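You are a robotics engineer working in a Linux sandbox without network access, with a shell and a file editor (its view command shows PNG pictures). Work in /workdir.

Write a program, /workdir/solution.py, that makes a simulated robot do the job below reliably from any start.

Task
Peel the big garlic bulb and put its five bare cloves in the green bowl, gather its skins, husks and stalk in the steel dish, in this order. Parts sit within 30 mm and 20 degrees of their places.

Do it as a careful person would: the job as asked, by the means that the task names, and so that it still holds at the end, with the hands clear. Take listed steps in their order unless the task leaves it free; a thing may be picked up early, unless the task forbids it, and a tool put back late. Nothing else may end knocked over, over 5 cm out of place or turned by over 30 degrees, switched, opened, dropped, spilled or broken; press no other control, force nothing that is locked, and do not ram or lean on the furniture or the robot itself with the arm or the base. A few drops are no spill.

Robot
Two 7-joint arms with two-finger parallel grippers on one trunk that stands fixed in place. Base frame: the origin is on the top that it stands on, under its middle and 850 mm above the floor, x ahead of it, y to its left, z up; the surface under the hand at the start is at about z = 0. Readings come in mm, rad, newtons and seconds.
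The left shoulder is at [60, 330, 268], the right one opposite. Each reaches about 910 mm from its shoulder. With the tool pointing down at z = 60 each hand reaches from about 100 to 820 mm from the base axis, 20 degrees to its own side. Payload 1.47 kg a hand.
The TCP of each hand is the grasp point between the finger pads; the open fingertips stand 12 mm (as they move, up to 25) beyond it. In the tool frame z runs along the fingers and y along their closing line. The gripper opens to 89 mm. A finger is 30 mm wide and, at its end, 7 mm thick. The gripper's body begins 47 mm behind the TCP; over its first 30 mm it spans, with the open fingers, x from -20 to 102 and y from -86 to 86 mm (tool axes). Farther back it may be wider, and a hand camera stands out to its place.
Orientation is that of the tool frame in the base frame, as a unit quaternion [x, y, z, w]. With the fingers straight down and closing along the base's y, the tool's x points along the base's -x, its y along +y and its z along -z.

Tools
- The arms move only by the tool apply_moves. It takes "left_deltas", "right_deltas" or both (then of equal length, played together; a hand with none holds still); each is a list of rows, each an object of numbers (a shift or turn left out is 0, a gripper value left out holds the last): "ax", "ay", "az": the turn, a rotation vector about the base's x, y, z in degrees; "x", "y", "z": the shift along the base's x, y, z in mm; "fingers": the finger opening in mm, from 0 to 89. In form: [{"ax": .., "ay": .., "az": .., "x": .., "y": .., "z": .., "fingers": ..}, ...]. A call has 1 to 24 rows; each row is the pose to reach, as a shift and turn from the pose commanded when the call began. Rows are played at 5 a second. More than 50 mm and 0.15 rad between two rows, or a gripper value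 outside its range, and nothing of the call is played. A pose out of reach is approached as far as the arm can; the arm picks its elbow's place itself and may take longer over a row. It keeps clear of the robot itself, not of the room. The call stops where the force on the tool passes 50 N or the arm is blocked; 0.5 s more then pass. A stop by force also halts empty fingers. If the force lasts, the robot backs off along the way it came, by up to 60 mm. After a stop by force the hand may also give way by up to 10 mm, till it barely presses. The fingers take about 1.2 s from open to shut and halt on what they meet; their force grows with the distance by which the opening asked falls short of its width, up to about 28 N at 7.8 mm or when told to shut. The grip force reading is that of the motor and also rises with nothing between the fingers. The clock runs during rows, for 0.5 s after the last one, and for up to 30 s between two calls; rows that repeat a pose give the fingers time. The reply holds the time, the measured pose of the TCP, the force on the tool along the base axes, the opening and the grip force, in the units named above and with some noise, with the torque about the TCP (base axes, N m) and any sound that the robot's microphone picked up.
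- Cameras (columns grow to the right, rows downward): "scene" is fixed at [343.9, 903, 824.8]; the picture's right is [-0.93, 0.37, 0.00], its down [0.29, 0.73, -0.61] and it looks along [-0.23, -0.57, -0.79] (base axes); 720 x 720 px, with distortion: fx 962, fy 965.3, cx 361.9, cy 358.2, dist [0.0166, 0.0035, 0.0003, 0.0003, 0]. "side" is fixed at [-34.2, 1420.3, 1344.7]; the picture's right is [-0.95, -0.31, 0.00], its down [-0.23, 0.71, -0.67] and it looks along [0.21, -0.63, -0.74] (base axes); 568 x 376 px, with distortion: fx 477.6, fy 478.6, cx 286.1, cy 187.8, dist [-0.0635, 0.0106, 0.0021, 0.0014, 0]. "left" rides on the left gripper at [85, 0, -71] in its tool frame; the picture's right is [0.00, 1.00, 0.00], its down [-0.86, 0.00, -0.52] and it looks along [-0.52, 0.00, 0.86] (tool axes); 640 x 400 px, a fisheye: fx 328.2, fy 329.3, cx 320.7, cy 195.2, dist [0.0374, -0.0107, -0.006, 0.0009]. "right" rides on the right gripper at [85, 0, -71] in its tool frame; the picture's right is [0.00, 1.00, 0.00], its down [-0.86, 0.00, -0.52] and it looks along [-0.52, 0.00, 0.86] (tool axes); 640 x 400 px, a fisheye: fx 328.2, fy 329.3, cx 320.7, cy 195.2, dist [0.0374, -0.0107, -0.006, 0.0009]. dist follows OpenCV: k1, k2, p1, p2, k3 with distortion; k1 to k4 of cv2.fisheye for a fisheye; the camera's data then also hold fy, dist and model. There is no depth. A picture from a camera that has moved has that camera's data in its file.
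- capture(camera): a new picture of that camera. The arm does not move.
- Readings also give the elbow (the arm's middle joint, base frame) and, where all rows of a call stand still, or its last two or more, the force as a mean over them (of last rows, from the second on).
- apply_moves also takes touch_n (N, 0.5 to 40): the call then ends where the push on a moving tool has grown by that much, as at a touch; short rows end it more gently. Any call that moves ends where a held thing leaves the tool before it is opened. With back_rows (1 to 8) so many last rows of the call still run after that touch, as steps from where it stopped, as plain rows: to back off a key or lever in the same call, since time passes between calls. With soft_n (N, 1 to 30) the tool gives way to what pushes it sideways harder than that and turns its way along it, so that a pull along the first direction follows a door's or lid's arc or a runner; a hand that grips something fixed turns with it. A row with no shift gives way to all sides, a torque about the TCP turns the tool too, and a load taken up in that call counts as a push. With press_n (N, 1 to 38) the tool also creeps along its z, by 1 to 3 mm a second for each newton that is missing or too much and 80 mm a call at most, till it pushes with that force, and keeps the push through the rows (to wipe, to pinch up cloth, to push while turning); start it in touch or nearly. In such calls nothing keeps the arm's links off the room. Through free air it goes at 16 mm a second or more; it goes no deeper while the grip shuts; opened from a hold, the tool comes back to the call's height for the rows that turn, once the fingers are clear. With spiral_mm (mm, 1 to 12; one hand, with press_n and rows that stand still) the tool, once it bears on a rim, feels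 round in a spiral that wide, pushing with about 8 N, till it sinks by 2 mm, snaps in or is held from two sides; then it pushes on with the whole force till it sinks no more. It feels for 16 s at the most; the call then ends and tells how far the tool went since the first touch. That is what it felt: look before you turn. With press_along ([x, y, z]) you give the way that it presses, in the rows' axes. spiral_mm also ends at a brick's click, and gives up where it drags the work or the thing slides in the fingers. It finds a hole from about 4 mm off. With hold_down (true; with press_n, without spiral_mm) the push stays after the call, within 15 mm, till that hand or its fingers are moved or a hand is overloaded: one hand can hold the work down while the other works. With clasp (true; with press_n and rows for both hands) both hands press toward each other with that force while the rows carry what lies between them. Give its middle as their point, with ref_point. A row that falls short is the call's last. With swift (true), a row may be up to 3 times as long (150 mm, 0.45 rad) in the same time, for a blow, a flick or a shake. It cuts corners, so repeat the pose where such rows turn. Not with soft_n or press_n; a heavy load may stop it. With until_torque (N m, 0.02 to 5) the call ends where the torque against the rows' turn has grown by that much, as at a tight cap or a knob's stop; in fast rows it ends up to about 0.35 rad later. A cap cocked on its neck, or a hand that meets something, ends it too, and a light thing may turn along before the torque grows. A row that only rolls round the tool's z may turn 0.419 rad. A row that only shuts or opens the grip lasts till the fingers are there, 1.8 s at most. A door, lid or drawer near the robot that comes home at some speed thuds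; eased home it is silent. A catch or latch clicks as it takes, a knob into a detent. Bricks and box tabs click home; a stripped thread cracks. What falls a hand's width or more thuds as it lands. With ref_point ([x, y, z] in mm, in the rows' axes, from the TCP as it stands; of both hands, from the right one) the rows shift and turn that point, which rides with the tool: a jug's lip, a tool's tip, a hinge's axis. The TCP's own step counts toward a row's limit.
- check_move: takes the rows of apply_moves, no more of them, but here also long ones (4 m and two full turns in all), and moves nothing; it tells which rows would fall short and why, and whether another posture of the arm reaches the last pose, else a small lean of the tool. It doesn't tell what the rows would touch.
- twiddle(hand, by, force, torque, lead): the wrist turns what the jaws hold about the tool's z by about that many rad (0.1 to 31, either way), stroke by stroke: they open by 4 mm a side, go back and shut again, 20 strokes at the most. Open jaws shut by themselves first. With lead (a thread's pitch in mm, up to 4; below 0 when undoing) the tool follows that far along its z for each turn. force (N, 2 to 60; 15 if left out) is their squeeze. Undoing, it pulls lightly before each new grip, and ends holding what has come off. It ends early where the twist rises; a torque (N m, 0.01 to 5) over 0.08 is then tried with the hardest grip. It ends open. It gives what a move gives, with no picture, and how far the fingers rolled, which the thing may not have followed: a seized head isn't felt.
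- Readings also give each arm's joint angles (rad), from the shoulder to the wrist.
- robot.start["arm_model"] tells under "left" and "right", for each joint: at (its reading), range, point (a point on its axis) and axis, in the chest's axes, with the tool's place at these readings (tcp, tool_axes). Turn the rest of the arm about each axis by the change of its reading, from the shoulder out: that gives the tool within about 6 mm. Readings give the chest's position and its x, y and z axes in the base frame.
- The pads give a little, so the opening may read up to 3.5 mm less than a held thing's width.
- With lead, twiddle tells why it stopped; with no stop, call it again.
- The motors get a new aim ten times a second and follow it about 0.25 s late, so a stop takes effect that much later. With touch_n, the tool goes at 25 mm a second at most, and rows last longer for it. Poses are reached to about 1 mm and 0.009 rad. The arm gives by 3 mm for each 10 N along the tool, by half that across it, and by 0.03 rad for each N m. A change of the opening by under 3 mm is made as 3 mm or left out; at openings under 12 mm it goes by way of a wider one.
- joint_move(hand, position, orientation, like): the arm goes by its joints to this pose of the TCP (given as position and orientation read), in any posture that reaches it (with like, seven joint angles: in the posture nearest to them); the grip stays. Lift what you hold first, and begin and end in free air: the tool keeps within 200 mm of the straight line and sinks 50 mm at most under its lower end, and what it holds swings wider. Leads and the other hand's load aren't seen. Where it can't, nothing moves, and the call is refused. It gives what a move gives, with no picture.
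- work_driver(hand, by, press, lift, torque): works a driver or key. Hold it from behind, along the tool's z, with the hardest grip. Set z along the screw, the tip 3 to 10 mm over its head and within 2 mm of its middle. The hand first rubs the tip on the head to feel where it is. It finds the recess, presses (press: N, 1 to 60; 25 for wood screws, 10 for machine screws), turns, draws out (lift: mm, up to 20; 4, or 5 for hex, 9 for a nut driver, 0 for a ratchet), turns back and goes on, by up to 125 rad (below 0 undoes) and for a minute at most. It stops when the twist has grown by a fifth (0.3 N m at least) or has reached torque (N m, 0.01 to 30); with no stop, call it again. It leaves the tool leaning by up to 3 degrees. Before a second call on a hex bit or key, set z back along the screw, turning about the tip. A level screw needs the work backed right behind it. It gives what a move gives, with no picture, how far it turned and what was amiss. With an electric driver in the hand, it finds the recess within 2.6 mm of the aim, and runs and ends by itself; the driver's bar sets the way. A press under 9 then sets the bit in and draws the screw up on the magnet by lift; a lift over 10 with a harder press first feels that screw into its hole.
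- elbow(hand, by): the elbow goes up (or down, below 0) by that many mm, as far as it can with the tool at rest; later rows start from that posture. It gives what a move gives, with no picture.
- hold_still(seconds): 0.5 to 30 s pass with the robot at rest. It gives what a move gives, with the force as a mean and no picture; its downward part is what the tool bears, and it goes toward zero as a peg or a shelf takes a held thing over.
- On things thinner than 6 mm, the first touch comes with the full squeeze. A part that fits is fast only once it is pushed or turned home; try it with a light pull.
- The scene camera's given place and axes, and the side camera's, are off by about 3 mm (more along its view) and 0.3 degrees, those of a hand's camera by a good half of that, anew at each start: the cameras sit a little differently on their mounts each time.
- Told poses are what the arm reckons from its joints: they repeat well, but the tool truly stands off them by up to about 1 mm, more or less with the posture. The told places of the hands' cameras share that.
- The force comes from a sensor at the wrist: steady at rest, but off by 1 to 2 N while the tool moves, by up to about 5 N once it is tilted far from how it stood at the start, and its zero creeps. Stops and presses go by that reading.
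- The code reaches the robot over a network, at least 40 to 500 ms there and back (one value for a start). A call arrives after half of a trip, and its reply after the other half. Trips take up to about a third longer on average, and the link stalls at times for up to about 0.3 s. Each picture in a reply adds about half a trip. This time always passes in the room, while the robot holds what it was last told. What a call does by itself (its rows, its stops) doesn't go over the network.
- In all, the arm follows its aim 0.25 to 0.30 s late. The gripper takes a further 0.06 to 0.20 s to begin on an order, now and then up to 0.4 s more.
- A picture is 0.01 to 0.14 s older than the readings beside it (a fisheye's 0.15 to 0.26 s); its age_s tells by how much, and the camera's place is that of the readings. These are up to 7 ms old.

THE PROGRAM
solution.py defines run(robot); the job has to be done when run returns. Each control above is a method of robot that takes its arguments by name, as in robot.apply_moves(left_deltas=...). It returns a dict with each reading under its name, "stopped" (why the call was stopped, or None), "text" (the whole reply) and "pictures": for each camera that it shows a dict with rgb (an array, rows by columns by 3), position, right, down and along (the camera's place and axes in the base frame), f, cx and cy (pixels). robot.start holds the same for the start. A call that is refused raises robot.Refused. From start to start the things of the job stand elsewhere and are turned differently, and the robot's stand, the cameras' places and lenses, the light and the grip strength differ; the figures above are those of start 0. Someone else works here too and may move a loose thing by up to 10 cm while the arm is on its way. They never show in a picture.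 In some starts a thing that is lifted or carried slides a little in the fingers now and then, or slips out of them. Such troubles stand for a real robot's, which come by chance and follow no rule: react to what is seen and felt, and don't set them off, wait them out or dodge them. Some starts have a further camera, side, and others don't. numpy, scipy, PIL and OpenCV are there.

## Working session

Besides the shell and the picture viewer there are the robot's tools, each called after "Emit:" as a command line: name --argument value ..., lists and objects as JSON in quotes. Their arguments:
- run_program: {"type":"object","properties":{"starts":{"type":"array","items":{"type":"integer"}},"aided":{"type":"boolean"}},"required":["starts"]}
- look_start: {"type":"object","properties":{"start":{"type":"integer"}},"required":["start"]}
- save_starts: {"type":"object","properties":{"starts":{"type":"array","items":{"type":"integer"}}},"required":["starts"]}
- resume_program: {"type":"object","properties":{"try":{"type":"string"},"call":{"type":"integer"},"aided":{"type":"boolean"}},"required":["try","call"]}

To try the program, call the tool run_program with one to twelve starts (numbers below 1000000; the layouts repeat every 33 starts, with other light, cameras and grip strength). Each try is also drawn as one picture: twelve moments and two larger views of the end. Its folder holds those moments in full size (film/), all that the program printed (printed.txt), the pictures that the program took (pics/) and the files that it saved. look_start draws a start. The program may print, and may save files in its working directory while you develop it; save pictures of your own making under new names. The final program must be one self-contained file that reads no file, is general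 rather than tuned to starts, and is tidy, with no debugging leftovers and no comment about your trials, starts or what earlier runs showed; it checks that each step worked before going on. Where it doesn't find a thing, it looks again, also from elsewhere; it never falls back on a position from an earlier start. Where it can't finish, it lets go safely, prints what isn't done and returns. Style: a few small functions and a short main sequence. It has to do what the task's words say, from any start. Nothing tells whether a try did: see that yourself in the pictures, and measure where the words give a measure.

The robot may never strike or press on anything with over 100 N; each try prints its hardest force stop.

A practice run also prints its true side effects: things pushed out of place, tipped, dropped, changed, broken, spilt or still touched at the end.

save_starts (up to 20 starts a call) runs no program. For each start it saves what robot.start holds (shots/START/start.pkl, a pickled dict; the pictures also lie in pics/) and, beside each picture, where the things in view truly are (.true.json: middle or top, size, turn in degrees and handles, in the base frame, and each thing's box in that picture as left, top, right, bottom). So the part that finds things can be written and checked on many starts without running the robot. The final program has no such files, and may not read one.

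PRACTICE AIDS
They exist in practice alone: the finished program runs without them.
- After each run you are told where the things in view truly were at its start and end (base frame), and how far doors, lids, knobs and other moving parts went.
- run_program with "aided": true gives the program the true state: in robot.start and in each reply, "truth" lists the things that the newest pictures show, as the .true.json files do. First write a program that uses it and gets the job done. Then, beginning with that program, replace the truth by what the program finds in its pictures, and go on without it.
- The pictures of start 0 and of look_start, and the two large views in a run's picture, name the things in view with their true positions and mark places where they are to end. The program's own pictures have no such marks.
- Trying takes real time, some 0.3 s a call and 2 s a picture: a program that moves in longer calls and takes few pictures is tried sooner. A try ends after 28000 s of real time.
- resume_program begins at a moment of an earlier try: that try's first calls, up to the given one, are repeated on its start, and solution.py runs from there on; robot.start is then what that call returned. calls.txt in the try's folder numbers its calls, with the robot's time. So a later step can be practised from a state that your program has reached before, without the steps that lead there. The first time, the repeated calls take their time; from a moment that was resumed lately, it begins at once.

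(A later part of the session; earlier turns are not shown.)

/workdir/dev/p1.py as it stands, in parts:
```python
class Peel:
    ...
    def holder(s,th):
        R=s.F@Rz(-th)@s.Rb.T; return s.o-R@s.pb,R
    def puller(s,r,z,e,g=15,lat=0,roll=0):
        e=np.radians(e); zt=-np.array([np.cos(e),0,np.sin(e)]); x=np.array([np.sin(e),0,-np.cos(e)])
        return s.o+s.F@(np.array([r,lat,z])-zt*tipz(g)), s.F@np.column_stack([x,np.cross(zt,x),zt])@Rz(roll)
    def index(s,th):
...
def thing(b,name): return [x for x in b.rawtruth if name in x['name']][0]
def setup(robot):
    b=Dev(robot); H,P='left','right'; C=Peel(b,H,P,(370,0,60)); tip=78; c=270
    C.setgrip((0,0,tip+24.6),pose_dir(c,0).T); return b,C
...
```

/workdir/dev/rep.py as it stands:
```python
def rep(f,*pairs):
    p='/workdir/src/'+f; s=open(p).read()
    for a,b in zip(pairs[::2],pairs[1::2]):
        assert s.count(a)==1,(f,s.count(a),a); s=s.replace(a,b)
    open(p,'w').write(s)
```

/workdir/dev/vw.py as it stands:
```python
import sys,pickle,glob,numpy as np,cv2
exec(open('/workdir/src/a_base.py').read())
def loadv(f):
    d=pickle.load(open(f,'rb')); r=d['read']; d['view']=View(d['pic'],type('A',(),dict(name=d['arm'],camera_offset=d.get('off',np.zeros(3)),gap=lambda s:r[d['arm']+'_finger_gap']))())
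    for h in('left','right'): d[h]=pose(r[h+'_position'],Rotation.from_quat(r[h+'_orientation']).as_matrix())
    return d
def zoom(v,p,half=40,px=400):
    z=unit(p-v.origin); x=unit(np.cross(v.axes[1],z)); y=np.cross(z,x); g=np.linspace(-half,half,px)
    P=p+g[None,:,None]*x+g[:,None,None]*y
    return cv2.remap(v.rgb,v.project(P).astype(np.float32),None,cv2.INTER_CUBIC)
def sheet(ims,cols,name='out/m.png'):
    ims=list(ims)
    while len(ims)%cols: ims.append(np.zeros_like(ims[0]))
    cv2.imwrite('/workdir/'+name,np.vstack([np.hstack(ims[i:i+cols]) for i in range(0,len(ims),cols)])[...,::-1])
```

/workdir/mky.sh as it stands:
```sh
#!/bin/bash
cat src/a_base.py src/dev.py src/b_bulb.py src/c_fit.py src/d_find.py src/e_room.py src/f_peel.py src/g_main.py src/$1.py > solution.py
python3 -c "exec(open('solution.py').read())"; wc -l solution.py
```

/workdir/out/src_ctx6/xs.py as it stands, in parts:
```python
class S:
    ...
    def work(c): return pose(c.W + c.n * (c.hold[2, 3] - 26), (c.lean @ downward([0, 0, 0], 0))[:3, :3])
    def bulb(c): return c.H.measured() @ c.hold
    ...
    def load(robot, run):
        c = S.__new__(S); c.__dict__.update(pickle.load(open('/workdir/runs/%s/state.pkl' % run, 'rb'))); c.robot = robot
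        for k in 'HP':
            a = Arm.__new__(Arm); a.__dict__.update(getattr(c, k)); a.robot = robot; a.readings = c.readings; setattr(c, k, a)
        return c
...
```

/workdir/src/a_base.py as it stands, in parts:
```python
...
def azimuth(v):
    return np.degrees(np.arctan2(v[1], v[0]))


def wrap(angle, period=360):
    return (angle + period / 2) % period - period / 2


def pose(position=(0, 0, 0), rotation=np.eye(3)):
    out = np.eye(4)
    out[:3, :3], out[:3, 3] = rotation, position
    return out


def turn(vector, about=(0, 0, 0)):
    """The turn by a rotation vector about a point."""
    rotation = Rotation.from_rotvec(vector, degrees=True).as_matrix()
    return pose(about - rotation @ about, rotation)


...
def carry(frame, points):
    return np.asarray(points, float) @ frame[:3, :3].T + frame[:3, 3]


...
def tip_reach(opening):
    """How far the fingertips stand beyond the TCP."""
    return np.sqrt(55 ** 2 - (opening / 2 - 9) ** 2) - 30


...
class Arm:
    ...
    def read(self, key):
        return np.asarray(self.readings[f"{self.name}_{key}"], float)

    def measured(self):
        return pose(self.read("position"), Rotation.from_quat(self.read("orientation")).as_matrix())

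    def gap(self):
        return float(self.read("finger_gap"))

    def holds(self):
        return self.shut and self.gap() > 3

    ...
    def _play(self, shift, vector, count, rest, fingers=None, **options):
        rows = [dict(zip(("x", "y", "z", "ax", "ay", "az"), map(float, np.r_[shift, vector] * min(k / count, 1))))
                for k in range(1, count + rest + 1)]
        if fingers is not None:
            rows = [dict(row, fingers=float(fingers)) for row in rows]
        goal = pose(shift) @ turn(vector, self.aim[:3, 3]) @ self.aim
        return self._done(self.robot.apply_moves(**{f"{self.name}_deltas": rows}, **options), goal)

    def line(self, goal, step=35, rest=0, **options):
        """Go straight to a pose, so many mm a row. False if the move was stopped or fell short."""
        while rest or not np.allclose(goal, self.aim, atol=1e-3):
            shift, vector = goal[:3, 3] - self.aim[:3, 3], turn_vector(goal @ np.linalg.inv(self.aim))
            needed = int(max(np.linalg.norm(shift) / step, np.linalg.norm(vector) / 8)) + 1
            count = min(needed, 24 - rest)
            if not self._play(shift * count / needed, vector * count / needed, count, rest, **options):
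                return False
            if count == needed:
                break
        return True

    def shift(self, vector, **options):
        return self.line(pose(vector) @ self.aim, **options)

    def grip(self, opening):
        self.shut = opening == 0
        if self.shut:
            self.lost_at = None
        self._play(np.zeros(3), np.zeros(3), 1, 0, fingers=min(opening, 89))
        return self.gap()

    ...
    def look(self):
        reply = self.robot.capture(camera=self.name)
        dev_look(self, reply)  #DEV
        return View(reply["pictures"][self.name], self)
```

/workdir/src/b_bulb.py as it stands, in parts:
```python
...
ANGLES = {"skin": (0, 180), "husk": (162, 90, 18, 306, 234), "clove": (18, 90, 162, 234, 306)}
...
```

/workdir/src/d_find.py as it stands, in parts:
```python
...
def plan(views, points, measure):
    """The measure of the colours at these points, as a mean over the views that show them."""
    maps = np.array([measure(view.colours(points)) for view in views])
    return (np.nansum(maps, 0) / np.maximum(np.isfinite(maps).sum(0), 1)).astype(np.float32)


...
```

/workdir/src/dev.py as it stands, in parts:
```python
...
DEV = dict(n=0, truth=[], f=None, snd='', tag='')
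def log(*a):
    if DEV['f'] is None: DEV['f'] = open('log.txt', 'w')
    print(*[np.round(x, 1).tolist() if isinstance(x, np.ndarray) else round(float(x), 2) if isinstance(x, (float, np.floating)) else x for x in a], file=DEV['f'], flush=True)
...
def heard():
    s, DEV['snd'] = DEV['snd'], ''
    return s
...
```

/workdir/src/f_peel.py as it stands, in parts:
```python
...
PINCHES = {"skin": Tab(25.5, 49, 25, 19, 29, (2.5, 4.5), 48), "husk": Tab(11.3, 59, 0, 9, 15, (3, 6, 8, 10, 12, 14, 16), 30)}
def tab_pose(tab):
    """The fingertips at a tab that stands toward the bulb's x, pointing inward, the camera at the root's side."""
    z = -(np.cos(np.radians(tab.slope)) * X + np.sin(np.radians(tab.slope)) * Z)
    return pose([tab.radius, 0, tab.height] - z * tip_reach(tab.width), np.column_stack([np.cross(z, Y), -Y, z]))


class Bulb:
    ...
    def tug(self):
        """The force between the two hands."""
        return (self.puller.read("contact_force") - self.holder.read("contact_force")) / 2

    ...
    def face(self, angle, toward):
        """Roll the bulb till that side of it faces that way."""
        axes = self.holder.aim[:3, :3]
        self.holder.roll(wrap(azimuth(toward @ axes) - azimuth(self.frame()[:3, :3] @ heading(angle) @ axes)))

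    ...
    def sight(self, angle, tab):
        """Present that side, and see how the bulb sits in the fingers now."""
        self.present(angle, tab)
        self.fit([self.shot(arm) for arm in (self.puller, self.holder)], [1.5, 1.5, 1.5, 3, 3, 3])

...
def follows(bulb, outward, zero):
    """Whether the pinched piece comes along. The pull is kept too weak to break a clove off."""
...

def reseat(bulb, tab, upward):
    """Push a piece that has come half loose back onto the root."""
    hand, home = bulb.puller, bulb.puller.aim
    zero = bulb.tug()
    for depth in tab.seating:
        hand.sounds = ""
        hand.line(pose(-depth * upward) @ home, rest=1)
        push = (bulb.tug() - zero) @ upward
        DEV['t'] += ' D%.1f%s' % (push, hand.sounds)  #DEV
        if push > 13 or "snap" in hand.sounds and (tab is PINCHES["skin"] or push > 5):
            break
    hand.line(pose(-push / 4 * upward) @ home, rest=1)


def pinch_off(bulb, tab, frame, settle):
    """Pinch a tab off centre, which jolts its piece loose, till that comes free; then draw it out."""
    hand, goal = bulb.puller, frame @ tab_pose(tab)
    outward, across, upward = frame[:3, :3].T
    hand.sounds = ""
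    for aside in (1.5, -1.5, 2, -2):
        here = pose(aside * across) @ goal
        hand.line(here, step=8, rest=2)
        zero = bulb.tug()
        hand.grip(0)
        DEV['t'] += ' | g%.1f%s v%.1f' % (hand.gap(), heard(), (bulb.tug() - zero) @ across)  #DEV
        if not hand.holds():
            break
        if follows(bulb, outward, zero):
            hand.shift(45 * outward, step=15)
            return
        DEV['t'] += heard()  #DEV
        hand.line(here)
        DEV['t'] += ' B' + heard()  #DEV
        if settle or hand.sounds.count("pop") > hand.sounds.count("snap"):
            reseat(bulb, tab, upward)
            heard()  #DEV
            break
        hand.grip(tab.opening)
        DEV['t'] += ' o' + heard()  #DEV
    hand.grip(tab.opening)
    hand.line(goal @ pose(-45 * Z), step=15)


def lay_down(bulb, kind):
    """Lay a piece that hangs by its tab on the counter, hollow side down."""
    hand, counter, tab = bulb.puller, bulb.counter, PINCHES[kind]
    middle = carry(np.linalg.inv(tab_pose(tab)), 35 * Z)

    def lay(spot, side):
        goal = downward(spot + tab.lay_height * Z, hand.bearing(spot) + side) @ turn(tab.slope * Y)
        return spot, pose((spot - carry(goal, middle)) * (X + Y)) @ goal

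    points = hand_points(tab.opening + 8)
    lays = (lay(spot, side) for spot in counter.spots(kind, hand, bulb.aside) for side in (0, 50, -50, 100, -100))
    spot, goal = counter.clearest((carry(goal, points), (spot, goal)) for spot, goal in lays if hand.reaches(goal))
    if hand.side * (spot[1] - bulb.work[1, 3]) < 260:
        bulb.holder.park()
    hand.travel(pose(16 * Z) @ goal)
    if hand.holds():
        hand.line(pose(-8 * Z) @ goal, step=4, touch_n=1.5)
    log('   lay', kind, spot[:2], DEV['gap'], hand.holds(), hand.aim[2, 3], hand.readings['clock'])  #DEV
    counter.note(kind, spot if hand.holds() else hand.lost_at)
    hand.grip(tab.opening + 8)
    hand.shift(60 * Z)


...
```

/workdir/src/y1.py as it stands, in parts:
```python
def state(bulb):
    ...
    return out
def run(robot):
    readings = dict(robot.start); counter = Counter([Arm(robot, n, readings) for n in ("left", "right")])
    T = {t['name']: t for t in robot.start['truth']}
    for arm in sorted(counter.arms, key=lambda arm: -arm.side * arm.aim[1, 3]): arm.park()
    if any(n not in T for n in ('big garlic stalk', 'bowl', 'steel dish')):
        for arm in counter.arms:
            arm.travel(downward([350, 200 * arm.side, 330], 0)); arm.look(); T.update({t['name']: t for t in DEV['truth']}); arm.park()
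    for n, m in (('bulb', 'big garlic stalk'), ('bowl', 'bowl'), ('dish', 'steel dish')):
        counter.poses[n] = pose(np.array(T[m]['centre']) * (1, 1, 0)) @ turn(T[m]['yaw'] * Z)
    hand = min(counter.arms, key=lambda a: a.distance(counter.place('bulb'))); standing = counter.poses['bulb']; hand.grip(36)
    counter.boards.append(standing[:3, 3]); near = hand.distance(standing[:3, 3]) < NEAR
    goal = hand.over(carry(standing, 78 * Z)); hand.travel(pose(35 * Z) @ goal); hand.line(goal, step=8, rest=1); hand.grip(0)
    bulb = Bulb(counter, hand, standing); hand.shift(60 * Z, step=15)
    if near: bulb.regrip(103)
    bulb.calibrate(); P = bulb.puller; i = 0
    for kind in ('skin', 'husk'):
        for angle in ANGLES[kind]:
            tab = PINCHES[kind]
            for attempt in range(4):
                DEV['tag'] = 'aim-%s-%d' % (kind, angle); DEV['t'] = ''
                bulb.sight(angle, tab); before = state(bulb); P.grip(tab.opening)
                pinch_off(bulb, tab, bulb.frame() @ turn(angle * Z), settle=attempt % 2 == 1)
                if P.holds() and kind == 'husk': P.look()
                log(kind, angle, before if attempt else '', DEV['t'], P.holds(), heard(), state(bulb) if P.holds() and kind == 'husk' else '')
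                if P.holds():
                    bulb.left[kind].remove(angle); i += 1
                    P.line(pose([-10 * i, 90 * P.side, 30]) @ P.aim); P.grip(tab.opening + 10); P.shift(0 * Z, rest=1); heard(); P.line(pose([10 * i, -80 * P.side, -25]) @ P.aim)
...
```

```bash
cd /workdir && python3 - <<'E'
exec(open('/workdir/dev/rep.py').read())
s=open('src/f_peel.py').read()
a=s.index('def reseat('); b=s.index('def pinch_off(')
new='''def reseat(bulb, tab, frame):
    """Push a pinched piece that is half loose back home, a little outward too so that the bulb doesn't tilt."""
    hand, home = bulb.puller, bulb.puller.aim
    zero, out, push = bulb.tug(), 0, np.zeros(3)
    for depth in tab.seating:
        hand.sounds = ""
        out = np.clip(out + (0.35 * push[2] + push[0]) / 2, 0, 4)
        hand.line(pose(frame[:3, :3] @ [out, 0, -depth]) @ home, rest=1)
        push = (bulb.tug() - zero) @ frame[:3, :3]
        DEV['t'] += ' D%.1f/%.1f%s' % (push[2], -push[0], hand.sounds)  #DEV
        if push[2] > 13 or "snap" in hand.sounds and (tab is PINCHES["skin"] or push[2] > 5):
            break
    for _ in range(3):
        hand.shift(frame[:3, :3] @ ((push - Z) * (0.5, 0.5, 0.9)), rest=1)
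        push = (bulb.tug() - zero) @ frame[:3, :3]
    DEV['t'] += ' r%.1f/%.1f%s' % (push[2], -push[0], hand.sounds)  #DEV


def came_along(bulb, angle, frame):
    """Whether a clove sits in the husk that has been drawn out; the holder's camera looks into it."""
    inside = carry(pose(45 * frame[:3, 0]) @ frame, np.mgrid[12:19, -3:4:2, 19:29].reshape(3, -1).T)
    camera = azimuth(np.linalg.inv(bulb.hold)[:3, 0])
    bulb.face(camera - 115 * np.sign(wrap(camera - angle)), frame[:3, 0])
    DEV['tag'] = 'inside'; DEV['extra'] = inside  #DEV
    view = bulb.holder.look()
    DEV['t'] += ' cream %.2f purple %.2f' % (plan([view], inside[None], cream).mean(), plan([view], inside[None], purple).mean())  #DEV
    return plan([view], inside[None], cream).mean() > plan([view], inside[None], purple).mean()


def put_back(bulb, tab, angle):
    """Set a husk with its clove back on the root."""
    hand = bulb.puller
    bulb.face(angle, bulb.work[:3, 0])
    frame = bulb.frame() @ turn(angle * Z)
    hand.line(frame @ pose([10, 0, 3]) @ tab_pose(tab), step=15, rest=1)
    zero = bulb.tug()
    for place in ([4, 0, 3], [2, 0, 3], [0, 0, 3], [0, 0, 1.5]):
        hand.line(frame @ pose(place) @ tab_pose(tab), rest=1)
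        DEV['t'] += ' %s%s' % (np.round((bulb.tug() - zero) @ frame[:3, :3], 1), heard())  #DEV
    reseat(bulb, tab, frame)
    hand.grip(tab.opening)
    hand.line(frame @ tab_pose(tab) @ pose(-45 * Z), step=15)


'''
s=s[:a]+new+s[b:]
s=s.replace("reseat(bulb, tab, upward)","reseat(bulb, tab, frame)").replace("outward, across, upward = frame[:3, :3].T","outward, across, _ = frame[:3, :3].T").replace("hand.shift(45 * outward, step=15)","hand.line(pose(45 * outward) @ goal, step=15)")
open('src/f_peel.py','w').write(s)
s=open('src/y1.py').read()
a=s.index("            for attempt in range(4):")
s=s[:a]+'''            for attempt in range(5):
                DEV['tag'] = 'aim-%s-%d' % (kind, angle); DEV['t'] = ''
                bulb.sight(angle, tab); before = state(bulb); P.grip(tab.opening); frame = bulb.frame() @ turn(angle * Z)
                if FORCE and attempt == 0 and kind == 'husk':
                    P.line(frame @ tab_pose(tab), step=8, rest=2); P.grip(0); DEV['t'] += 'F' + heard(); P.shift(45 * frame[:3, 0], step=8); DEV['t'] += ' ' + heard()
                else: pinch_off(bulb, tab, frame, settle=attempt % 2 == 1 and not FORCE)
                if P.holds() and kind == 'husk':
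                    DEV['t'] += heard(); combo = came_along(bulb, angle, frame); DEV['t'] += state(bulb)
                    if combo: put_back(bulb, tab, angle)
                log(kind, angle, before if attempt else '', DEV['t'], P.holds(), heard())
                if P.holds():
                    bulb.left[kind].remove(angle); i += 1
                    P.line(pose([-10 * i, 90 * P.side, 30]) @ P.aim); P.grip(tab.opening + 10); P.shift(0 * Z, rest=1); heard(); P.line(pose([10 * i, -80 * P.side, -25]) @ P.aim)
                    break
                if 'g0.0' in DEV['t'] and attempt: bulb.left[kind].remove(angle); break
    log('END', readings['clock'])
FORCE = True
'''
open('src/y1.py','w').write(s)
E
./mky.sh y1
```

```text
1222 solution.py
```

Emit:
run_program --starts '[5,9]' --aided true

```text
start 5: the program ran to its end; ended at 444 s after 360 calls; force stops 0; side effects: big garlic is still touched; picture: runs/085_start5/film.png
truly, at the start (base frame, mm): bowl middle [394.0, -206.0, 34.0], turned -1.0 degrees; steel dish middle [238.0, 82.0, 30.0], turned -112.0 degrees; purple garlic husk middle [185.0, -129.0, 38.0], turned -91.0 degrees; purple garlic husk middle [195.0, -114.0, 38.0], turned -90.0 degrees; purple garlic husk middle [186.0, -98.0, 38.0], turned -91.0 degrees; purple garlic husk middle [164.0, -100.0, 38.0], turned -91.0 degrees; purple garlic husk middle [164.0, -126.0, 38.0], turned -91.0 degrees; big garlic skin middle [178.0, -129.0, 32.0], turned -91.0 degrees; big garlic skin middle [179.0, -98.0, 32.0], turned -91.0 degrees; big garlic stalk middle [179.0, -113.0, 52.0], turned -91.0 degrees
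truly, at the end (base frame, mm): bowl middle [394.0, -206.0, 34.0], turned -1.0 degrees; big garlic clove middle [329.0, -66.0, 110.0], turned -166.0 degrees; big garlic clove middle [345.0, -69.0, 105.0], turned -164.0 degrees; big garlic clove middle [351.0, -43.0, 121.0], turned -166.0 degrees; big garlic clove middle [328.0, -49.0, 122.0], turned -166.0 degrees; steel dish middle [238.0, 82.0, 30.0], turned -112.0 degrees; purple garlic husk middle [281.0, 102.0, 12.0], turned 7.0 degrees; purple garlic husk middle [362.0, 104.0, 12.0], turned 41.0 degrees; purple garlic husk middle [361.0, -66.0, 120.0], turned -162.0 degrees; purple garlic husk middle [248.0, 65.0, 16.0], turned -112.0 degrees; purple garlic husk middle [300.0, 91.0, 8.0], turned -167.0 degrees; big garlic skin middle [372.0, 137.0, 14.0], turned 2.0 degrees; big garlic skin middle [369.0, 92.0, 18.0], turned 84.0 degrees; big garlic stalk middle [346.0, -71.0, 135.0], turned -166.0 degrees; little garlic board middle [179.0, -113.0, 4.0], turned -91.0 degrees

start 9: the program ran to its end; ended at 461 s after 353 calls; force stops 0; side effects: big garlic is still touched; picture: runs/085_start9/film.png
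truly, at the start (base frame, mm): bowl middle [217.0, -211.0, 34.0], turned -115.0 degrees; steel dish middle [254.0, 211.0, 30.0], turned 60.0 degrees; purple garlic husk middle [239.0, -25.0, 38.0], turned -78.0 degrees; purple garlic husk middle [245.0, -8.0, 38.0], turned -78.0 degrees; purple garlic husk middle [233.0, 6.0, 38.0], turned -78.0 degrees; purple garlic husk middle [212.0, -2.0, 38.0], turned -78.0 degrees; purple garlic husk middle [217.0, -27.0, 38.0], turned -78.0 degrees; big garlic skin middle [232.0, -27.0, 32.0], turned -78.0 degrees; big garlic skin middle [226.0, 4.0, 32.0], turned -78.0 degrees; big garlic stalk middle [229.0, -11.0, 52.0], turned -78.0 degrees; little garlic board middle [229.0, -11.0, 4.0], turned -78.0 degrees
truly, at the end (base frame, mm): bowl middle [217.0, -211.0, 34.0], turned -115.0 degrees; big garlic clove middle [331.0, -14.0, 107.0], turned -143.0 degrees; big garlic clove middle [348.0, -12.0, 105.0], turned -142.0 degrees; big garlic clove middle [333.0, 9.0, 10.0], turned 15.0 degrees; big garlic clove middle [326.0, 58.0, 7.0], turned 174.0 degrees; big garlic clove middle [394.0, 71.0, 7.0], turned 129.0 degrees; steel dish middle [254.0, 211.0, 30.0], turned 60.0 degrees; purple garlic husk middle [367.0, 107.0, 11.0], turned 67.0 degrees; purple garlic husk middle [351.0, -18.0, 114.0], turned -142.0 degrees; purple garlic husk middle [335.0, -3.0, 11.0], turned 16.0 degrees; purple garlic husk middle [325.0, 69.0, 3.0], turned 174.0 degrees; purple garlic husk middle [403.0, 77.0, 3.0], turned 129.0 degrees; big garlic skin middle [342.0, 164.0, 15.0], turned 162.0 degrees; big garlic skin middle [410.0, 170.0, 13.0], turned -57.0 degrees; big garlic stalk middle [344.0, -14.0, 134.0], turned -143.0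 degrees; little garlic board middle [229.0, -11.0, 4.0], turned -78.0 degrees
```

```bash
cd /workdir && for d in runs/085*; do echo == $d; grep -v "fit\|SHORT" $d/log.txt | sed -e 's/  */ /g' -e 's/ -\?0\.[0-4]\( -\?0\.[0-4]\)\{7\}/ free/' | cut -c1-400; done
```

```text
== runs/085_start5
regrip 30.2 [350.3, -59.4, -7.9] 16.83
skin 0 | g18.4 v-0.8 -0.1 0.3 0.1 0.1 1.5<pop><pop> B D1.8/-0.2snap, snap r1.0/0.1snap, snap False 
skin 0 s:177,2 h:155^,222^,26^,305,89^ c: | g18.4<pop> v-0.3 free True 
skin 180 | g18.4 v-0.3 free True <pop>
husk 162 F <pop> cream 0.39 purple 0.08 h:21,233,311,85,H c:19,233,312^,85,H [ 0.1 -0.1 0. ] [ 0.2 -0. 0.1] [1.2 0. 0.2] [1.1 0. 0.4] D3.0/1.3 D4.9/1.4 D5.9/1.7 D7.7/2.3 D9.4/2.7 D9.4/2.5 D9.9/2.7 r0.9/0.7 False 
husk 162 h:157^,19^,233,308,86 c:20,234,86 | g8.8 v-0.0 0.0 0.1 0.1 0.8 B o | g8.8 v-0.0 0.1 0.1 0.8 B o | g8.8 v-0.1 0.0 0.2 0.3 1.8 B o | g8.8 v-0.2 0.0 -0.0 0.3 0.4 1.1 B o False 
husk 162 h:157,19,232,308,87 c:17,233,87 | g8.8 v-0.1 0.7 0.8 B o | g8.8 v0.2 0.1 0.1 0.4 0.4 1.1 B o | g8.8 v-0.3 -0.1 0.3 0.2 0.4 1.1 B o | g8.8 v0.0 1.0 B o False 
husk 162 h:156,18,231,307,87 c:16,235,87 | g8.8 v-0.3 -0.0 0.5 0.5 0.6 0.6 1.3 B o | g8.8 v0.0 -0.0 0.9 B o | g8.8 v0.1 0.0 0.4 0.5 0.5 1.4 B o | g8.8 v0.0 0.1 0.7 B o False 
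husk 162 h:159,18,232,307,86 c:17,235,85 | g8.8 v-0.1 0.0 0.7 0.8 B o | g8.8 v0.1 0.0 0.7 B o | g8.8 v-0.0 0.7 0.7 B o | g8.8 v0.2 0.0 0.3 1.0 B o False 
husk 90 F <pop> cream 0.62 purple 0.02 h:157^,19^,229^,305^,H c:158^,20^,228^,H [-0.1 -0. -0. ] [0.1 0.1 0.1] [ 1.1 0.2 -0. ] [0.9 0.1 0.2] D2.8/0.3 D5.2/1.2 D7.1/1.1 D8.9/1.2 D11.0/2.2 D11.8/2.1 D11.9/3.8snap r0.1/1.0snap False <snap>
husk 90 h:159,20,230,305,90 c:161,17,231,90 | g8.8<pop> v0.1 free cream 0.00 purple 0.30 h:159^,22,227,305,H c:156^,20^,229,89 True 
husk 18 F<pop> cream 0.00 purple 0.55 h:158^,223,301,H c:19^,305^,91^ True 
husk 306 F<pop> cream 0.00 purple 0.44 h:148,225,H c:18,81 True 
husk 234 F<pop> cream 0.00 purple 0.58 h:143^,H c:18,224,307,80 True 
END 443.8
== runs/085_start9
skin 0 | g18.5<pop> v-0.9 -0.6 0.1 0.4 0.9<snap> B o | g18.5 v0.7 free True <pop>
skin 180 | g18.5<pop> v-0.3 free True 
husk 162 F <pop> cream 0.48 purple 0.14 h:227,29,313,92,H c:229,315,92,H [-0. 0.1 -0.4] [ 0.2 0.5 -0.6] [ 1.8 0.4 -1.6] [1.1 0.5 0.2] D3.4/0.9 D6.5/1.4 D7.8/1.5 D9.7/2.8 D10.4/2.2 D5.8/-1.1 D5.2/-1.2 r0.8/0.4 False <thud>
husk 162 h:231,24,314,86 c:22,233,314,86 | g0.0 v-0.1 False 
husk 90 F <pop> cream 0.73 purple 0.17 h:18,230,309,H c:17,232,H [ 0. 0.1 -0.2] [ 0.4 0.7 -0.3] [ 1.6 0.6 -0.1] [ 1.4 0.2 -0.2] D3.0/0.6 D6.4/1.0 D8.2/1.9 D10.5/2.4 D12.2/2.5 D14.2/2.6 r0.1/0.3 False 
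husk 90 h:19,233,310,85 c:19,233,84 | g8.8 v-0.1 -0.2 1.0 B o | g8.8 v-0.1 -0.0 -0.1 0.6 0.5 0.8 B o | g8.8 v0.1 -0.0 0.4 0.5 1.3 B o | g8.8 v-0.0 -0.1 0.5 0.6 1.2 B o False 
husk 90 h:20,231,310,86 c:20,234,84 | g8.8 v0.1 0.1 0.3 1.3 B o | g8.8 v0.1 -0.2 0.1 0.6 0.6 0.5 1.4 B o | g8.8 v0.1 0.0 -0.0 1.0 B o | g8.8 v0.1 0.3 0.3 0.5 0.3 1.2 B o False 
husk 90 h:20,230,310,85 c:19,232,84 | g8.8 v0.3 -0.1 0.8 B o | g8.8 v-0.1 -0.2 0.5 0.6 0.6 0.6 1.8 B o | g8.8 v0.0 0.6 0.6 0.6 1.5 B o | g8.8 v0.3 -0.3 0.0 -0.2 0.7 B o False 
husk 90 h:20,231,310,86 c:20,233,84 | g8.8 v0.0 -0.1 0.3 0.9 B o | g8.8 v-0.1 -0.1 -0.2 0.9 B o | g8.8 v-0.1 0.1 1.0 B o | g8.8 v0.0 0.3 0.4 0.6 1.6 B o False 
husk 18 F<pop> cream 0.00 purple 0.78 h:231,310,88,H c:20,235,309,89 True 
husk 306 F <pop> cream 0.12 purple 0.30 h:225,90,H c:226,27,91,H True 
husk 234 F <pop> cream 0.39 purple 0.31 h:93,H c:28,91,H [-0.3 0.4 -0.1] [-0.1 0.5 0.1] [1. 0.4 0.2] [ 0.5 0.1 -0.2] D3.0/0.6 D6.1/1.0 D7.3/1.4 D9.5/2.7 D11.2/2.6 D12.4/2.5 D8.5/-1.0 r0.6/-0.3 False 
husk 234 h:86 c:11,85 | g0.0 v-0.2 False 
END 461.2
```

```bash
cd /workdir && python3 - <<'E'
exec(open('/workdir/dev/rep.py').read())
s=open('src/f_peel.py').read()
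a=s.index('def reseat('); b=s.index('def came_along(')
new='''def clamp(bulb, frame):
    """Squeeze a husk's shoulder and the root together: that seats a husk or a clove that is half loose."""
    hand = bulb.puller
    goal = frame @ pose([8.2, 0, 24.7]) @ turn(-80 * Y) @ pose(-tip_reach(31) * Z) @ turn(90 * hand.side * Z)
    hand.line(goal @ pose(-45 * Z), fingers=46)
    hand.line(goal, step=8, rest=1)
    zero = bulb.tug()  #DEV
    hand.grip(0)
    hand.shift(0 * Z, rest=3)
    DEV['t'] += ' CLAMP g%.1f %s %s %s' % (hand.gap(), np.round((bulb.tug() - zero) @ frame[:3, :3], 1), heard(), np.round(hand.read('joint angles'), 1))  #DEV
    hand.grip(46)
    hand.line(goal @ pose(-45 * Z), step=15)
    DEV['t'] += ' o' + heard()  #DEV


'''
s=s[:a]+new+s[b:]
a=s.index('def put_back('); b=s.index('def lay_down(')
new='''def put_back(bulb, tab, angle):
    """Set a husk with its clove back on the root."""
    hand = bulb.puller
    bulb.face(angle, bulb.work[:3, 0])
    frame = bulb.frame() @ turn(angle * Z)
    zero = bulb.tug()  #DEV
    for place in ([8, 0, 3], [0, 0, 3], [0, 0, -3], [0, 0, 1]):
        hand.line(frame @ pose(place) @ tab_pose(tab), step=8 if place[0] else 2, rest=1)
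        DEV['t'] += ' %s%s' % (np.round((bulb.tug() - zero) @ frame[:3, :3], 1), heard())  #DEV
    hand.grip(tab.opening)
    hand.line(frame @ tab_pose(tab) @ pose(-45 * Z), step=15)
    clamp(bulb, frame)


def pinch_off(bulb, tab, frame, aside):
    """Pinch a tab off centre, which jolts its piece loose, and draw that out if it has come free."""
    hand, goal = bulb.puller, frame @ tab_pose(tab)
    outward, across, upward = frame[:3, :3].T
    here = pose(aside * across) @ goal
    hand.line(here, step=8, rest=2)
    zero = bulb.tug()
    hand.grip(0)
    DEV['t'] += ' | g%.1f%s v%.1f' % (hand.gap(), heard(), (bulb.tug() - zero) @ across)  #DEV
    if hand.holds() and follows(bulb, outward, zero):
        hand.line(pose(45 * outward) @ goal, step=15)
        return
    DEV['t'] += heard()  #DEV
    hand.line(here)
    if tab is PINCHES["skin"] and hand.holds():
        hand.line(pose(-3.5 * upward) @ goal, rest=1)
        hand.line(goal)
    DEV['t'] += ' B' + heard()  #DEV
    hand.grip(tab.opening)
    DEV['t'] += ' o' + heard()  #DEV
    hand.line(goal @ pose(-45 * Z), step=15)
    if tab is PINCHES["husk"]:
        clamp(bulb, frame)


'''
s=s[:a]+new+s[b:]
s=s.replace('return plan([view], inside[None], cream).mean() > plan([view], inside[None], purple).mean()','return plan([view], inside[None], cream).mean() > 0.06')
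open('src/f_peel.py','w').write(s)
rep('y1.py',"settle=attempt % 2 == 1 and not FORCE","1.5 * (-1) ** attempt")
rep('a_base.py','''            if not self._play(shift * count / needed, vector * count / needed, count, rest, **options):''','''            if not self._play(shift * count / needed, vector * count / needed, count, rest, **options):''')
rep('f_peel.py',"    hand.line(goal @ pose(-45 * Z), fingers=46)\n","    hand.grip(46)\n    hand.line(goal @ pose(-45 * Z))\n")
E
./mky.sh y1
```

```text
1215 solution.py
```

Emit:
run_program --starts '[5,9]' --aided true

```text
start 5: the program ran to its end; ended at 219 s after 166 calls; force stops 0; side effects: big garlic is still touched; picture: runs/086_start5/film.png
truly, at the start (base frame, mm): bowl middle [394.0, -206.0, 34.0], turned -1.0 degrees; steel dish middle [238.0, 82.0, 30.0], turned -112.0 degrees; purple garlic husk middle [185.0, -129.0, 38.0], turned -91.0 degrees; purple garlic husk middle [195.0, -114.0, 38.0], turned -90.0 degrees; purple garlic husk middle [186.0, -98.0, 38.0], turned -91.0 degrees; purple garlic husk middle [164.0, -100.0, 38.0], turned -91.0 degrees; purple garlic husk middle [164.0, -126.0, 38.0], turned -91.0 degrees; big garlic skin middle [178.0, -129.0, 32.0], turned -91.0 degrees; big garlic skin middle [179.0, -98.0, 32.0], turned -91.0 degrees; big garlic stalk middle [179.0, -113.0, 52.0], turned -91.0 degrees
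truly, at the end (base frame, mm): bowl middle [394.0, -206.0, 34.0], turned -1.0 degrees; big garlic clove middle [336.0, -68.0, 108.0], turned -171.0 degrees; big garlic clove middle [352.0, -73.0, 105.0], turned -171.0 degrees; big garlic clove middle [365.0, -63.0, 110.0], turned -171.0 degrees; big garlic clove middle [359.0, -46.0, 120.0], turned -171.0 degrees; big garlic clove middle [336.0, -50.0, 118.0], turned -171.0 degrees; steel dish middle [238.0, 82.0, 30.0], turned -112.0 degrees; purple garlic husk middle [264.0, 97.0, 14.0], turned -144.0 degrees; purple garlic husk middle [302.0, 123.0, 9.0], turned -92.0 degrees; purple garlic husk middle [247.0, 54.0, 16.0], turned -134.0 degrees; big garlic skin middle [414.0, 125.0, 13.0], turned 109.0 degrees; big garlic skin middle [372.0, 68.0, 14.0], turned 82.0 degrees; big garlic stalk middle [350.0, -73.0, 135.0], turned -171.0 degrees; little garlic board middle [179.0, -113.0, 4.0], turned -91.0 degrees

start 9: the program ran to its end; ended at 418 s after 258 calls; force stops 0; side effects: big garlic is still touched; picture: runs/086_start9/film.png
truly, at the start (base frame, mm): bowl middle [217.0, -211.0, 34.0], turned -115.0 degrees; steel dish middle [254.0, 211.0, 30.0], turned 60.0 degrees; purple garlic husk middle [239.0, -25.0, 38.0], turned -78.0 degrees; purple garlic husk middle [245.0, -8.0, 38.0], turned -78.0 degrees; purple garlic husk middle [233.0, 6.0, 38.0], turned -78.0 degrees; purple garlic husk middle [212.0, -2.0, 38.0], turned -78.0 degrees; purple garlic husk middle [217.0, -27.0, 38.0], turned -78.0 degrees; big garlic skin middle [232.0, -27.0, 32.0], turned -78.0 degrees; big garlic skin middle [226.0, 4.0, 32.0], turned -78.0 degrees; big garlic stalk middle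 [229.0, -11.0, 52.0], turned -78.0 degrees; little garlic board middle [229.0, -11.0, 4.0], turned -78.0 degrees
truly, at the end (base frame, mm): bowl middle [217.0, -211.0, 34.0], turned -115.0 degrees; big garlic clove middle [288.0, 31.0, 8.0], turned 11.0 degrees; big garlic clove middle [384.0, 27.0, 13.0], turned 15.0 degrees; big garlic clove middle [365.0, 5.0, 116.0], turned -126.0 degrees; big garlic clove middle [338.0, 66.0, 11.0], turned -35.0 degrees; big garlic clove middle [333.0, -1.0, 111.0], turned -133.0 degrees; steel dish middle [254.0, 211.0, 30.0], turned 60.0 degrees; purple garlic husk middle [287.0, 43.0, 8.0], turned 11.0 degrees; purple garlic husk middle [396.0, 23.0, 6.0], turned -95.0 degrees; purple garlic husk middle [295.0, 71.0, 5.0], turned -111.0 degrees; purple garlic husk middle [333.0, 65.0, 23.0], turned -33.0 degrees; purple garlic husk middle [368.0, 55.0, 10.0], turned 137.0 degrees; big garlic skin middle [385.0, 177.0, 15.0], turned 101.0 degrees; big garlic skin middle [375.0, 136.0, 17.0], turned -109.0 degrees; big garlic stalk middle [350.0, -13.0, 134.0], turned -133.0 degrees; little garlic board middle [229.0, -11.0, 4.0], turned -78.0 degrees
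```

```bash
cd /workdir && cat > dev/yl.sh <<'E'
#!/bin/bash
for d in runs/$1*; do echo == $d; grep -v "fit\|SHORT\|^regrip" $d/log.txt | sed -e 's/  */ /g' -e 's/ -\?0\.[0-4]\( -\?0\.[0-4]\)\{7\}/ free/' | cut -c1-${2:-400}; done
E
chmod +x dev/yl.sh; dev/yl.sh 086
```

```text
== runs/086_start5
skin 0 | g18.4 v-0.2 free True <pop>
skin 180 | g18.4<pop> v0.0 -0.0 0.3 0.4 1.3 B<snap> o False 
skin 180 s:182 h:156,19,232,311^,86 c:21^ | g18.8<pop> v0.3 free True 
husk 162 F<pop> cream 0.00 purple 0.40 h:22,233,313,86,H c:156,234,312,87 True 
husk 90 F<pop> cream 0.00 purple 0.57 h:229,23,309,H c:158,229,23,308,94 True 
husk 18 F<pop> cream 0.00 purple 0.93 h:227,309,H c:158,227,29,310,98 True 
husk 306 F<pop> cream 0.00 purple 0.45 h:228,H c:154,230,28,318,91 True 
husk 234 F<pop> cream 0.00 purple 0.37 h:H c:153,23,232,315,86 True 
END 218.6
== runs/086_start9
skin 0 | g18.5<pop> v-0.4 free True 
skin 180 | g18.5<pop> v-0.9 free True 
husk 162 F <pop> cream 0.17 purple 0.09 h:229,28,314,90,H c:229,314^,90,H [0.5 0.2 0.1] [ 1.3 0.3 -0. ] [0.5 0.4 4.7] [0.5 0.4 1.5] CLAMP g22.5 [ 1.4 -0.1 1.7] <pop, pop, pop> [ 2. -0.5 -1.6 2.7 1.6 0.7 2. ] o False 
husk 162 h:151,23,315 c:25,317,83 | g8.8 v-0.0 0.0 0.7 B o CLAMP g28.3 [ 0. -0.1 -3.5] <snap> [ 2. -0.5 -1.7 2.7 1.6 0.7 1.9] o False 
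husk 162 h:148,19,315 c:20,318,75 | g0.0<pop, thud> v-0.3 B o CLAMP g19.5 [-0.1 0.2 -0.2] <pop, pop><thud> [ 2. -0.5 -1.6 2.7 1.7 0.7 1.9] o False 
husk 90 F False 
husk 90 h:14,309 c:14^,162^,307 | g0.0 v0.1 B o CLAMP g23.9 [ 1.6 0.3 -3.8] [ 2.1 -0.5 -1.7 2.7 1.5 0.7 1.9] o False 
husk 18 F <pop> cream 0.08 purple 0.51 h:316,H c:167,313,H [ 0.5 0.1 -0. ] [ 2.3 0.2 -0.8] [0.6 1.4 2.4] [ 1. 0.9 -0.7] CLAMP g26.9 [ 1. 0.3 -3.6] [ 2.2 -0.4 -1.8 2.6 1.4 0.8 2.1] o False 
husk 18 h:320 c:169,320 | g0.0 v-0.1 B o CLAMP g27.9 [ 1.1 0.4 -3.8] [ 2.1 -0.5 -1.8 2.6 1.5 0.8 2. ] o False 
husk 306 F<pop> False 
husk 306 h:H c:167,332 | g0.0 v0.2 B o CLAMP g27.5 [ 0.5 -0.6 -5.5] [ 2.2 -0.5 -1.8 2.6 1.4 0.8 2. ] o False 
husk 234 F False 
husk 234 h: c:159^,330^ | g0.0 v0.2 B o CLAMP g18.1 [1.6 0.6 0. ] [ 2. -0.3 -1.6 2.7 1.7 0.7 1.9] o False 
END 418.3
```

```bash
cd /workdir && python3 - <<'E'
s=open('src/y1.py').read()
a=s.index("    for kind in ('skin', 'husk'):")
open('src/y0.py','w').write(s[:s.index('def run')]+s[s.index('def run'):a].replace('def run(robot):','def setup(robot):')+'''    for angle in ANGLES['skin']:
        for attempt in range(4):
            DEV['t'] = ''; bulb.sight(angle, PINCHES['skin']); P.grip(29); pinch_off(bulb, PINCHES['skin'], bulb.frame() @ turn(angle * Z), 1.5 * (-1) ** attempt)
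            if attempt or not P.holds(): log('skin', angle, DEV['t'], heard())
            if P.holds(): drop(bulb, 'skin', angle); break
    return bulb
def drop(bulb, kind, angle):
    P = bulb.puller; bulb.left[kind].remove(angle); i = DEV['i'] = DEV.get('i', 0) + 1
    P.line(pose([-10 * i, 90 * P.side, 30]) @ P.aim); P.grip(PINCHES[kind].opening + 10); P.shift(0 * Z, rest=1); heard(); P.line(pose([10 * i, -80 * P.side, -25]) @ P.aim)
''')
open('src/y2.py','w').write('''def run(robot):
    bulb = setup(robot); hand = bulb.puller; tab = PINCHES['husk']
    for angle, tilt, u in ((162, 10, 8.2), (306, 22, 5.5), (18, 30, 4)):
        bulb.sight(angle, tab); frame = bulb.frame() @ turn(angle * Z); DEV['t'] = ''
        goal = frame @ pose([u, 0, 24.7]) @ turn(-(90 - tilt) * Y) @ pose(-tip_reach(31) * Z) @ turn(90 * hand.side * Z)
        hand.grip(46); hand.line(goal @ pose(-45 * Z)); zero = bulb.tug(); hand.line(goal, step=8, rest=1); DEV['tag'] = 'clamp'; DEV['extra'] = frame; hand.look()
        F = lambda: np.round((bulb.tug() - zero) @ frame[:3, :3], 1)
        log(angle, tilt, 'in', F(), heard(), carry(np.linalg.inv(frame), hand.measured()[:3, 3]) - carry(np.linalg.inv(frame), goal[:3, 3]), hand.read('joint angles'))
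        for g in (36, 32, 0):
            log('   g', hand.grip(g), F(), heard(), float(hand.read('finger_force')))
        hand.look(); hand.grip(46); hand.line(goal @ pose(-45 * Z), step=15); hand.look(); log('   ', heard(), state(bulb))
''')
E
cat > mky.sh <<'E'
#!/bin/bash
cat src/a_base.py src/dev.py src/b_bulb.py src/c_fit.py src/d_find.py src/e_room.py src/f_peel.py src/g_main.py src/y0.py src/$1.py > solution.py
python3 -c "exec(open('solution.py').read())"; wc -l solution.py
E
./mky.sh y2
```

```text
1215 solution.py
```

Emit:
run_program --starts '[9]' --aided true

```text
start 9: the program ran to its end; ended at 184 s after 121 calls; force stops 0; side effects: big garlic is still touched; picture: runs/087_start9/film.png
truly, at the start (base frame, mm): bowl middle [217.0, -211.0, 34.0], turned -115.0 degrees; steel dish middle [254.0, 211.0, 30.0], turned 60.0 degrees; purple garlic husk middle [239.0, -25.0, 38.0], turned -78.0 degrees; purple garlic husk middle [245.0, -8.0, 38.0], turned -78.0 degrees; purple garlic husk middle [233.0, 6.0, 38.0], turned -78.0 degrees; purple garlic husk middle [212.0, -2.0, 38.0], turned -78.0 degrees; purple garlic husk middle [217.0, -27.0, 38.0], turned -78.0 degrees; big garlic skin middle [232.0, -27.0, 32.0], turned -78.0 degrees; big garlic skin middle [226.0, 4.0, 32.0], turned -78.0 degrees; big garlic stalk middle [229.0, -11.0, 52.0], turned -78.0 degrees; little garlic board middle [229.0, -11.0, 4.0], turned -78.0 degrees
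truly, at the end (base frame, mm): bowl middle [217.0, -211.0, 34.0], turned -115.0 degrees; big garlic clove middle [333.0, 2.0, 113.0], turned 71.0 degrees; big garlic clove middle [357.0, -15.0, 103.0], turned 71.0 degrees; big garlic clove middle [364.0, 5.0, 115.0], turned 71.0 degrees; steel dish middle [265.0, 201.0, 30.0], turned 55.0 degrees; purple garlic husk middle [346.0, 7.0, 130.0], turned 71.0 degrees; purple garlic husk middle [332.0, -3.0, 124.0], turned 71.0 degrees; purple garlic husk middle [336.0, -19.0, 115.0], turned 71.0 degrees; purple garlic husk middle [358.0, -22.0, 113.0], turned 71.0 degrees; purple garlic husk middle [366.0, 0.0, 125.0], turned 71.0 degrees; big garlic skin middle [339.0, 134.0, 20.0], turned 90.0 degrees; big garlic skin middle [404.0, 229.0, 14.0], turned -51.0 degrees; big garlic stalk middle [348.0, -14.0, 134.0], turned 71.0 degrees; little garlic board middle [229.0, -11.0, 4.0], turned -78.0 degrees
```

```bash
cd /workdir && dev/yl.sh 087; cat > dev/h9.py <<'E'
exec(open('/workdir/dev/vw.py').read())
ims=[]
for f in sorted(glob.glob('runs/%s/v/*.pkl'%sys.argv[1])):
    if pickle.load(open(f,'rb'))['tag']!=sys.argv[2]: continue
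    d=loadv(f); e=np.array(d['extra']); p=carry(e,[0,0,30]) if e.shape==(4,4) else e.mean(0)
    ims.append(np.clip(zoom(d['view'],p,45,330)*1.5,0,255).astype(np.uint8))
sheet(ims[:int(sys.argv[4]) if len(sys.argv)>4 else 12],int(sys.argv[3]))
E
python3 - <<'E'
import pickle,glob
print([ (f[-7:-4],pickle.load(open(f,'rb'))['tag']) for f in sorted(glob.glob('/workdir/runs/087_start9/v/*.pkl'))][-16:])
E
```

```text
== runs/087_start9
162 10 in [-0.1, 0.0, -0.1] [-0.3, 0.1, 0.3] [2.0, -0.4, -1.7, 2.7, 1.6, 0.7, 2.0]
 g 35.9 [0.0, 0.1, 0.0] 0.2
 g 31.9 [0.1, 0.1, -0.0] 0.0
 g 28.3 [-0.1, 0.0, -3.2] 28.1
 h:155,22,231,313,86 c:234,85
306 22 in [-0.2, -0.1, 0.2] [-0.2, 0.0, 0.1] [2.2, -0.8, -2.0, 2.6, 1.5, 0.7, 1.8]
 g 36.3 [-0.4, 0.0, 0.2] 0.0
 g 32.3 [-0.6, -0.1, -1.2] 0.7
 g 30.9 [-0.9, -0.0, -2.2] 27.4
 h:158,227,26,308,96 c:23,230,96
18 30 in [-0.1, 0.1, 0.1] [-0.2, 0.5, -0.3] [2.2, -0.9, -2.1, 2.6, 1.4, 0.8, 1.7]
 g 35.7 [-0.0, 0.1, 0.0] 0.1
 g 31.9 [-0.4, 0.1, -0.9] 0.3
 g 31.3 [-1.7, -0.1, -2.4] 27.9
 h:164,20,230,305,97 c:100,229,305
[('010', 'cal'), ('011', 'cal'), ('012', 'cal'), ('013', 'clamp'), ('014', 'clamp'), ('015', 'clamp'), ('016', 'clamp'), ('017', 'clamp'), ('018', 'clamp'), ('019', 'clamp'), ('020', 'clamp'), ('021', 'clamp'), ('022', 'clamp'), ('023', 'clamp'), ('024', 'clamp'), ('025', 'clamp')]
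```

```bash
cd /workdir && python3 - <<'E'
exec(open('/workdir/dev/vw.py').read())
ims=[]
for n in (13,14,18,19,23,24):
    d=loadv('runs/087_start9/v/%03d.pkl'%n); e=np.array(d['extra']); 
    print(n,d['arm'],d['read'][d['arm']+'_finger_gap'],type(d['extra']))
    T=d[d['arm']]; p=carry(T,[0,0,25])
    ims.append(np.clip(zoom(d['view'],p,42,330)*1.6,0,255).astype(np.uint8))
sheet(ims,3)
E
```

```text
13 left 46.0 <class 'numpy.ndarray'>
14 left 28.3 <class 'numpy.ndarray'>
18 left 46.0 <class 'numpy.ndarray'>
19 left 30.9 <class 'numpy.ndarray'>
23 left 45.6 <class 'numpy.ndarray'>
24 left 31.3 <class 'numpy.ndarray'>
```

View /workdir/out/m.png

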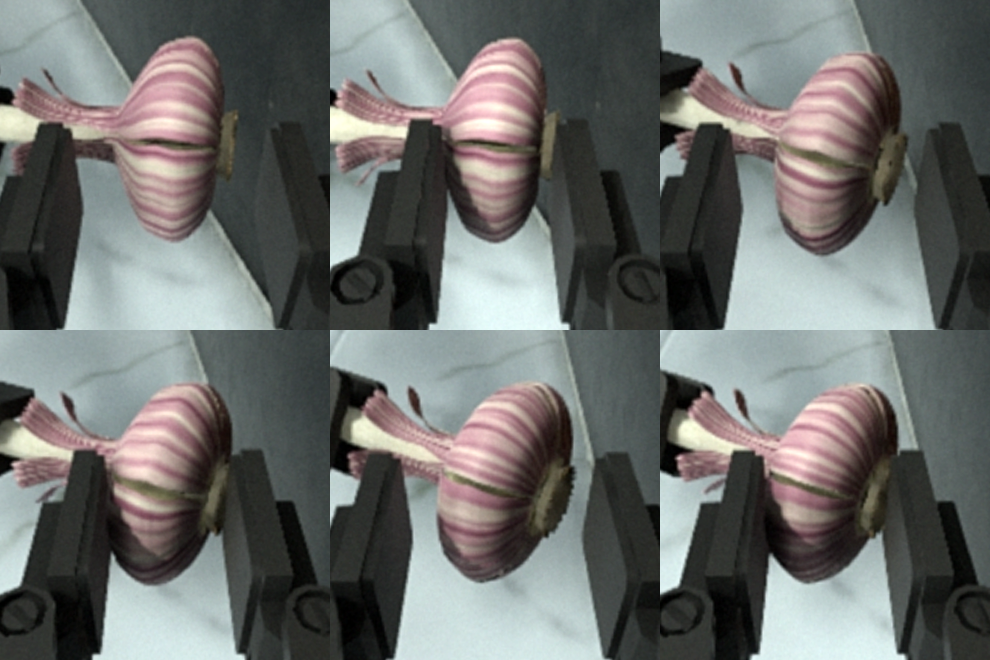

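```bash
cd /workdir && python3 - <<'E'
exec(open('/workdir/dev/rep.py').read())
s=open('src/f_peel.py').read()
a=s.index('def clamp('); b=s.index('def came_along(')
new='''def clamp(bulb, angle):
    """Squeeze a husk's shoulder and the root together: that seats a husk or a clove that is half loose."""
    hand, ready = bulb.puller, bulb.puller.aim
    hand.grip(46)
    bulb.holder.shift(60 * Z)
    frame = bulb.frame() @ turn(angle * Z)
    goal = frame @ pose([5.5, 0, 24.5]) @ turn(-68 * Y) @ pose(-tip_reach(31) * Z) @ turn(90 * hand.side * Z)
    hand.line(goal @ pose(-45 * Z))
    hand.line(goal, step=8, rest=1)
    zero = bulb.tug()  #DEV
    hand.grip(0)
    hand.shift(0 * Z, rest=3)
    DEV['t'] += ' CLAMP g%.1f %s %s' % (hand.gap(), np.round((bulb.tug() - zero) @ frame[:3, :3], 1), heard())  #DEV
    DEV['tag'] = 'clamp'; hand.look()  #DEV
    hand.grip(46)
    hand.line(goal @ pose(-45 * Z), step=15)
    hand.line(ready)
    bulb.holder.shift(-60 * Z)
    DEV['t'] += ' o' + heard()  #DEV


'''
s=s[:a]+new+s[b:]
s=s.replace("    clamp(bulb, frame)\n\n\ndef pinch_off(bulb, tab, frame, aside)","    clamp(bulb, angle)\n\n\ndef pinch_off(bulb, tab, angle, aside)").replace("clamp(bulb, frame)","clamp(bulb, angle)")
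s=s.replace("    hand, goal = bulb.puller, frame @ tab_pose(tab)\n","    frame = bulb.frame() @ turn(angle * Z)\n    hand, goal = bulb.puller, frame @ tab_pose(tab)\n")
open('src/f_peel.py','w').write(s)
rep('y0.py',"bulb.frame() @ turn(angle * Z), 1.5","angle, 1.5")
open('src/y3.py','w').write('''def run(robot):
    bulb = setup(robot); P = bulb.puller; tab = PINCHES['husk']; kind = 'husk'
    for angle in ANGLES[kind]:
        for attempt in range(5):
            DEV['tag'] = 'aim-%s-%d' % (kind, angle); DEV['t'] = ''
            bulb.sight(angle, tab); before = state(bulb); P.grip(tab.opening); frame = bulb.frame() @ turn(angle * Z)
            if FORCE and attempt == 0:
                P.line(frame @ tab_pose(tab), step=8, rest=2); P.grip(11); P.grip(0); DEV['t'] += 'F' + heard(); P.shift(45 * frame[:3, 0], step=8); DEV['t'] += ' ' + heard()
            else: pinch_off(bulb, tab, angle, 1.5 * (-1) ** attempt)
            if P.holds():
                DEV['t'] += heard(); combo = came_along(bulb, angle, frame); DEV['t'] += state(bulb)
                if combo: put_back(bulb, tab, angle)
            log(kind, angle, before if attempt else '', DEV['t'], P.holds(), heard())
            if P.holds(): drop(bulb, kind, angle); break
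            if 'g0.0' in DEV['t'] and attempt: bulb.left[kind].remove(angle); break
    log('END', P.readings['clock'])
FORCE = True
''')
E
./mky.sh y3
```

```text
1227 solution.py
```

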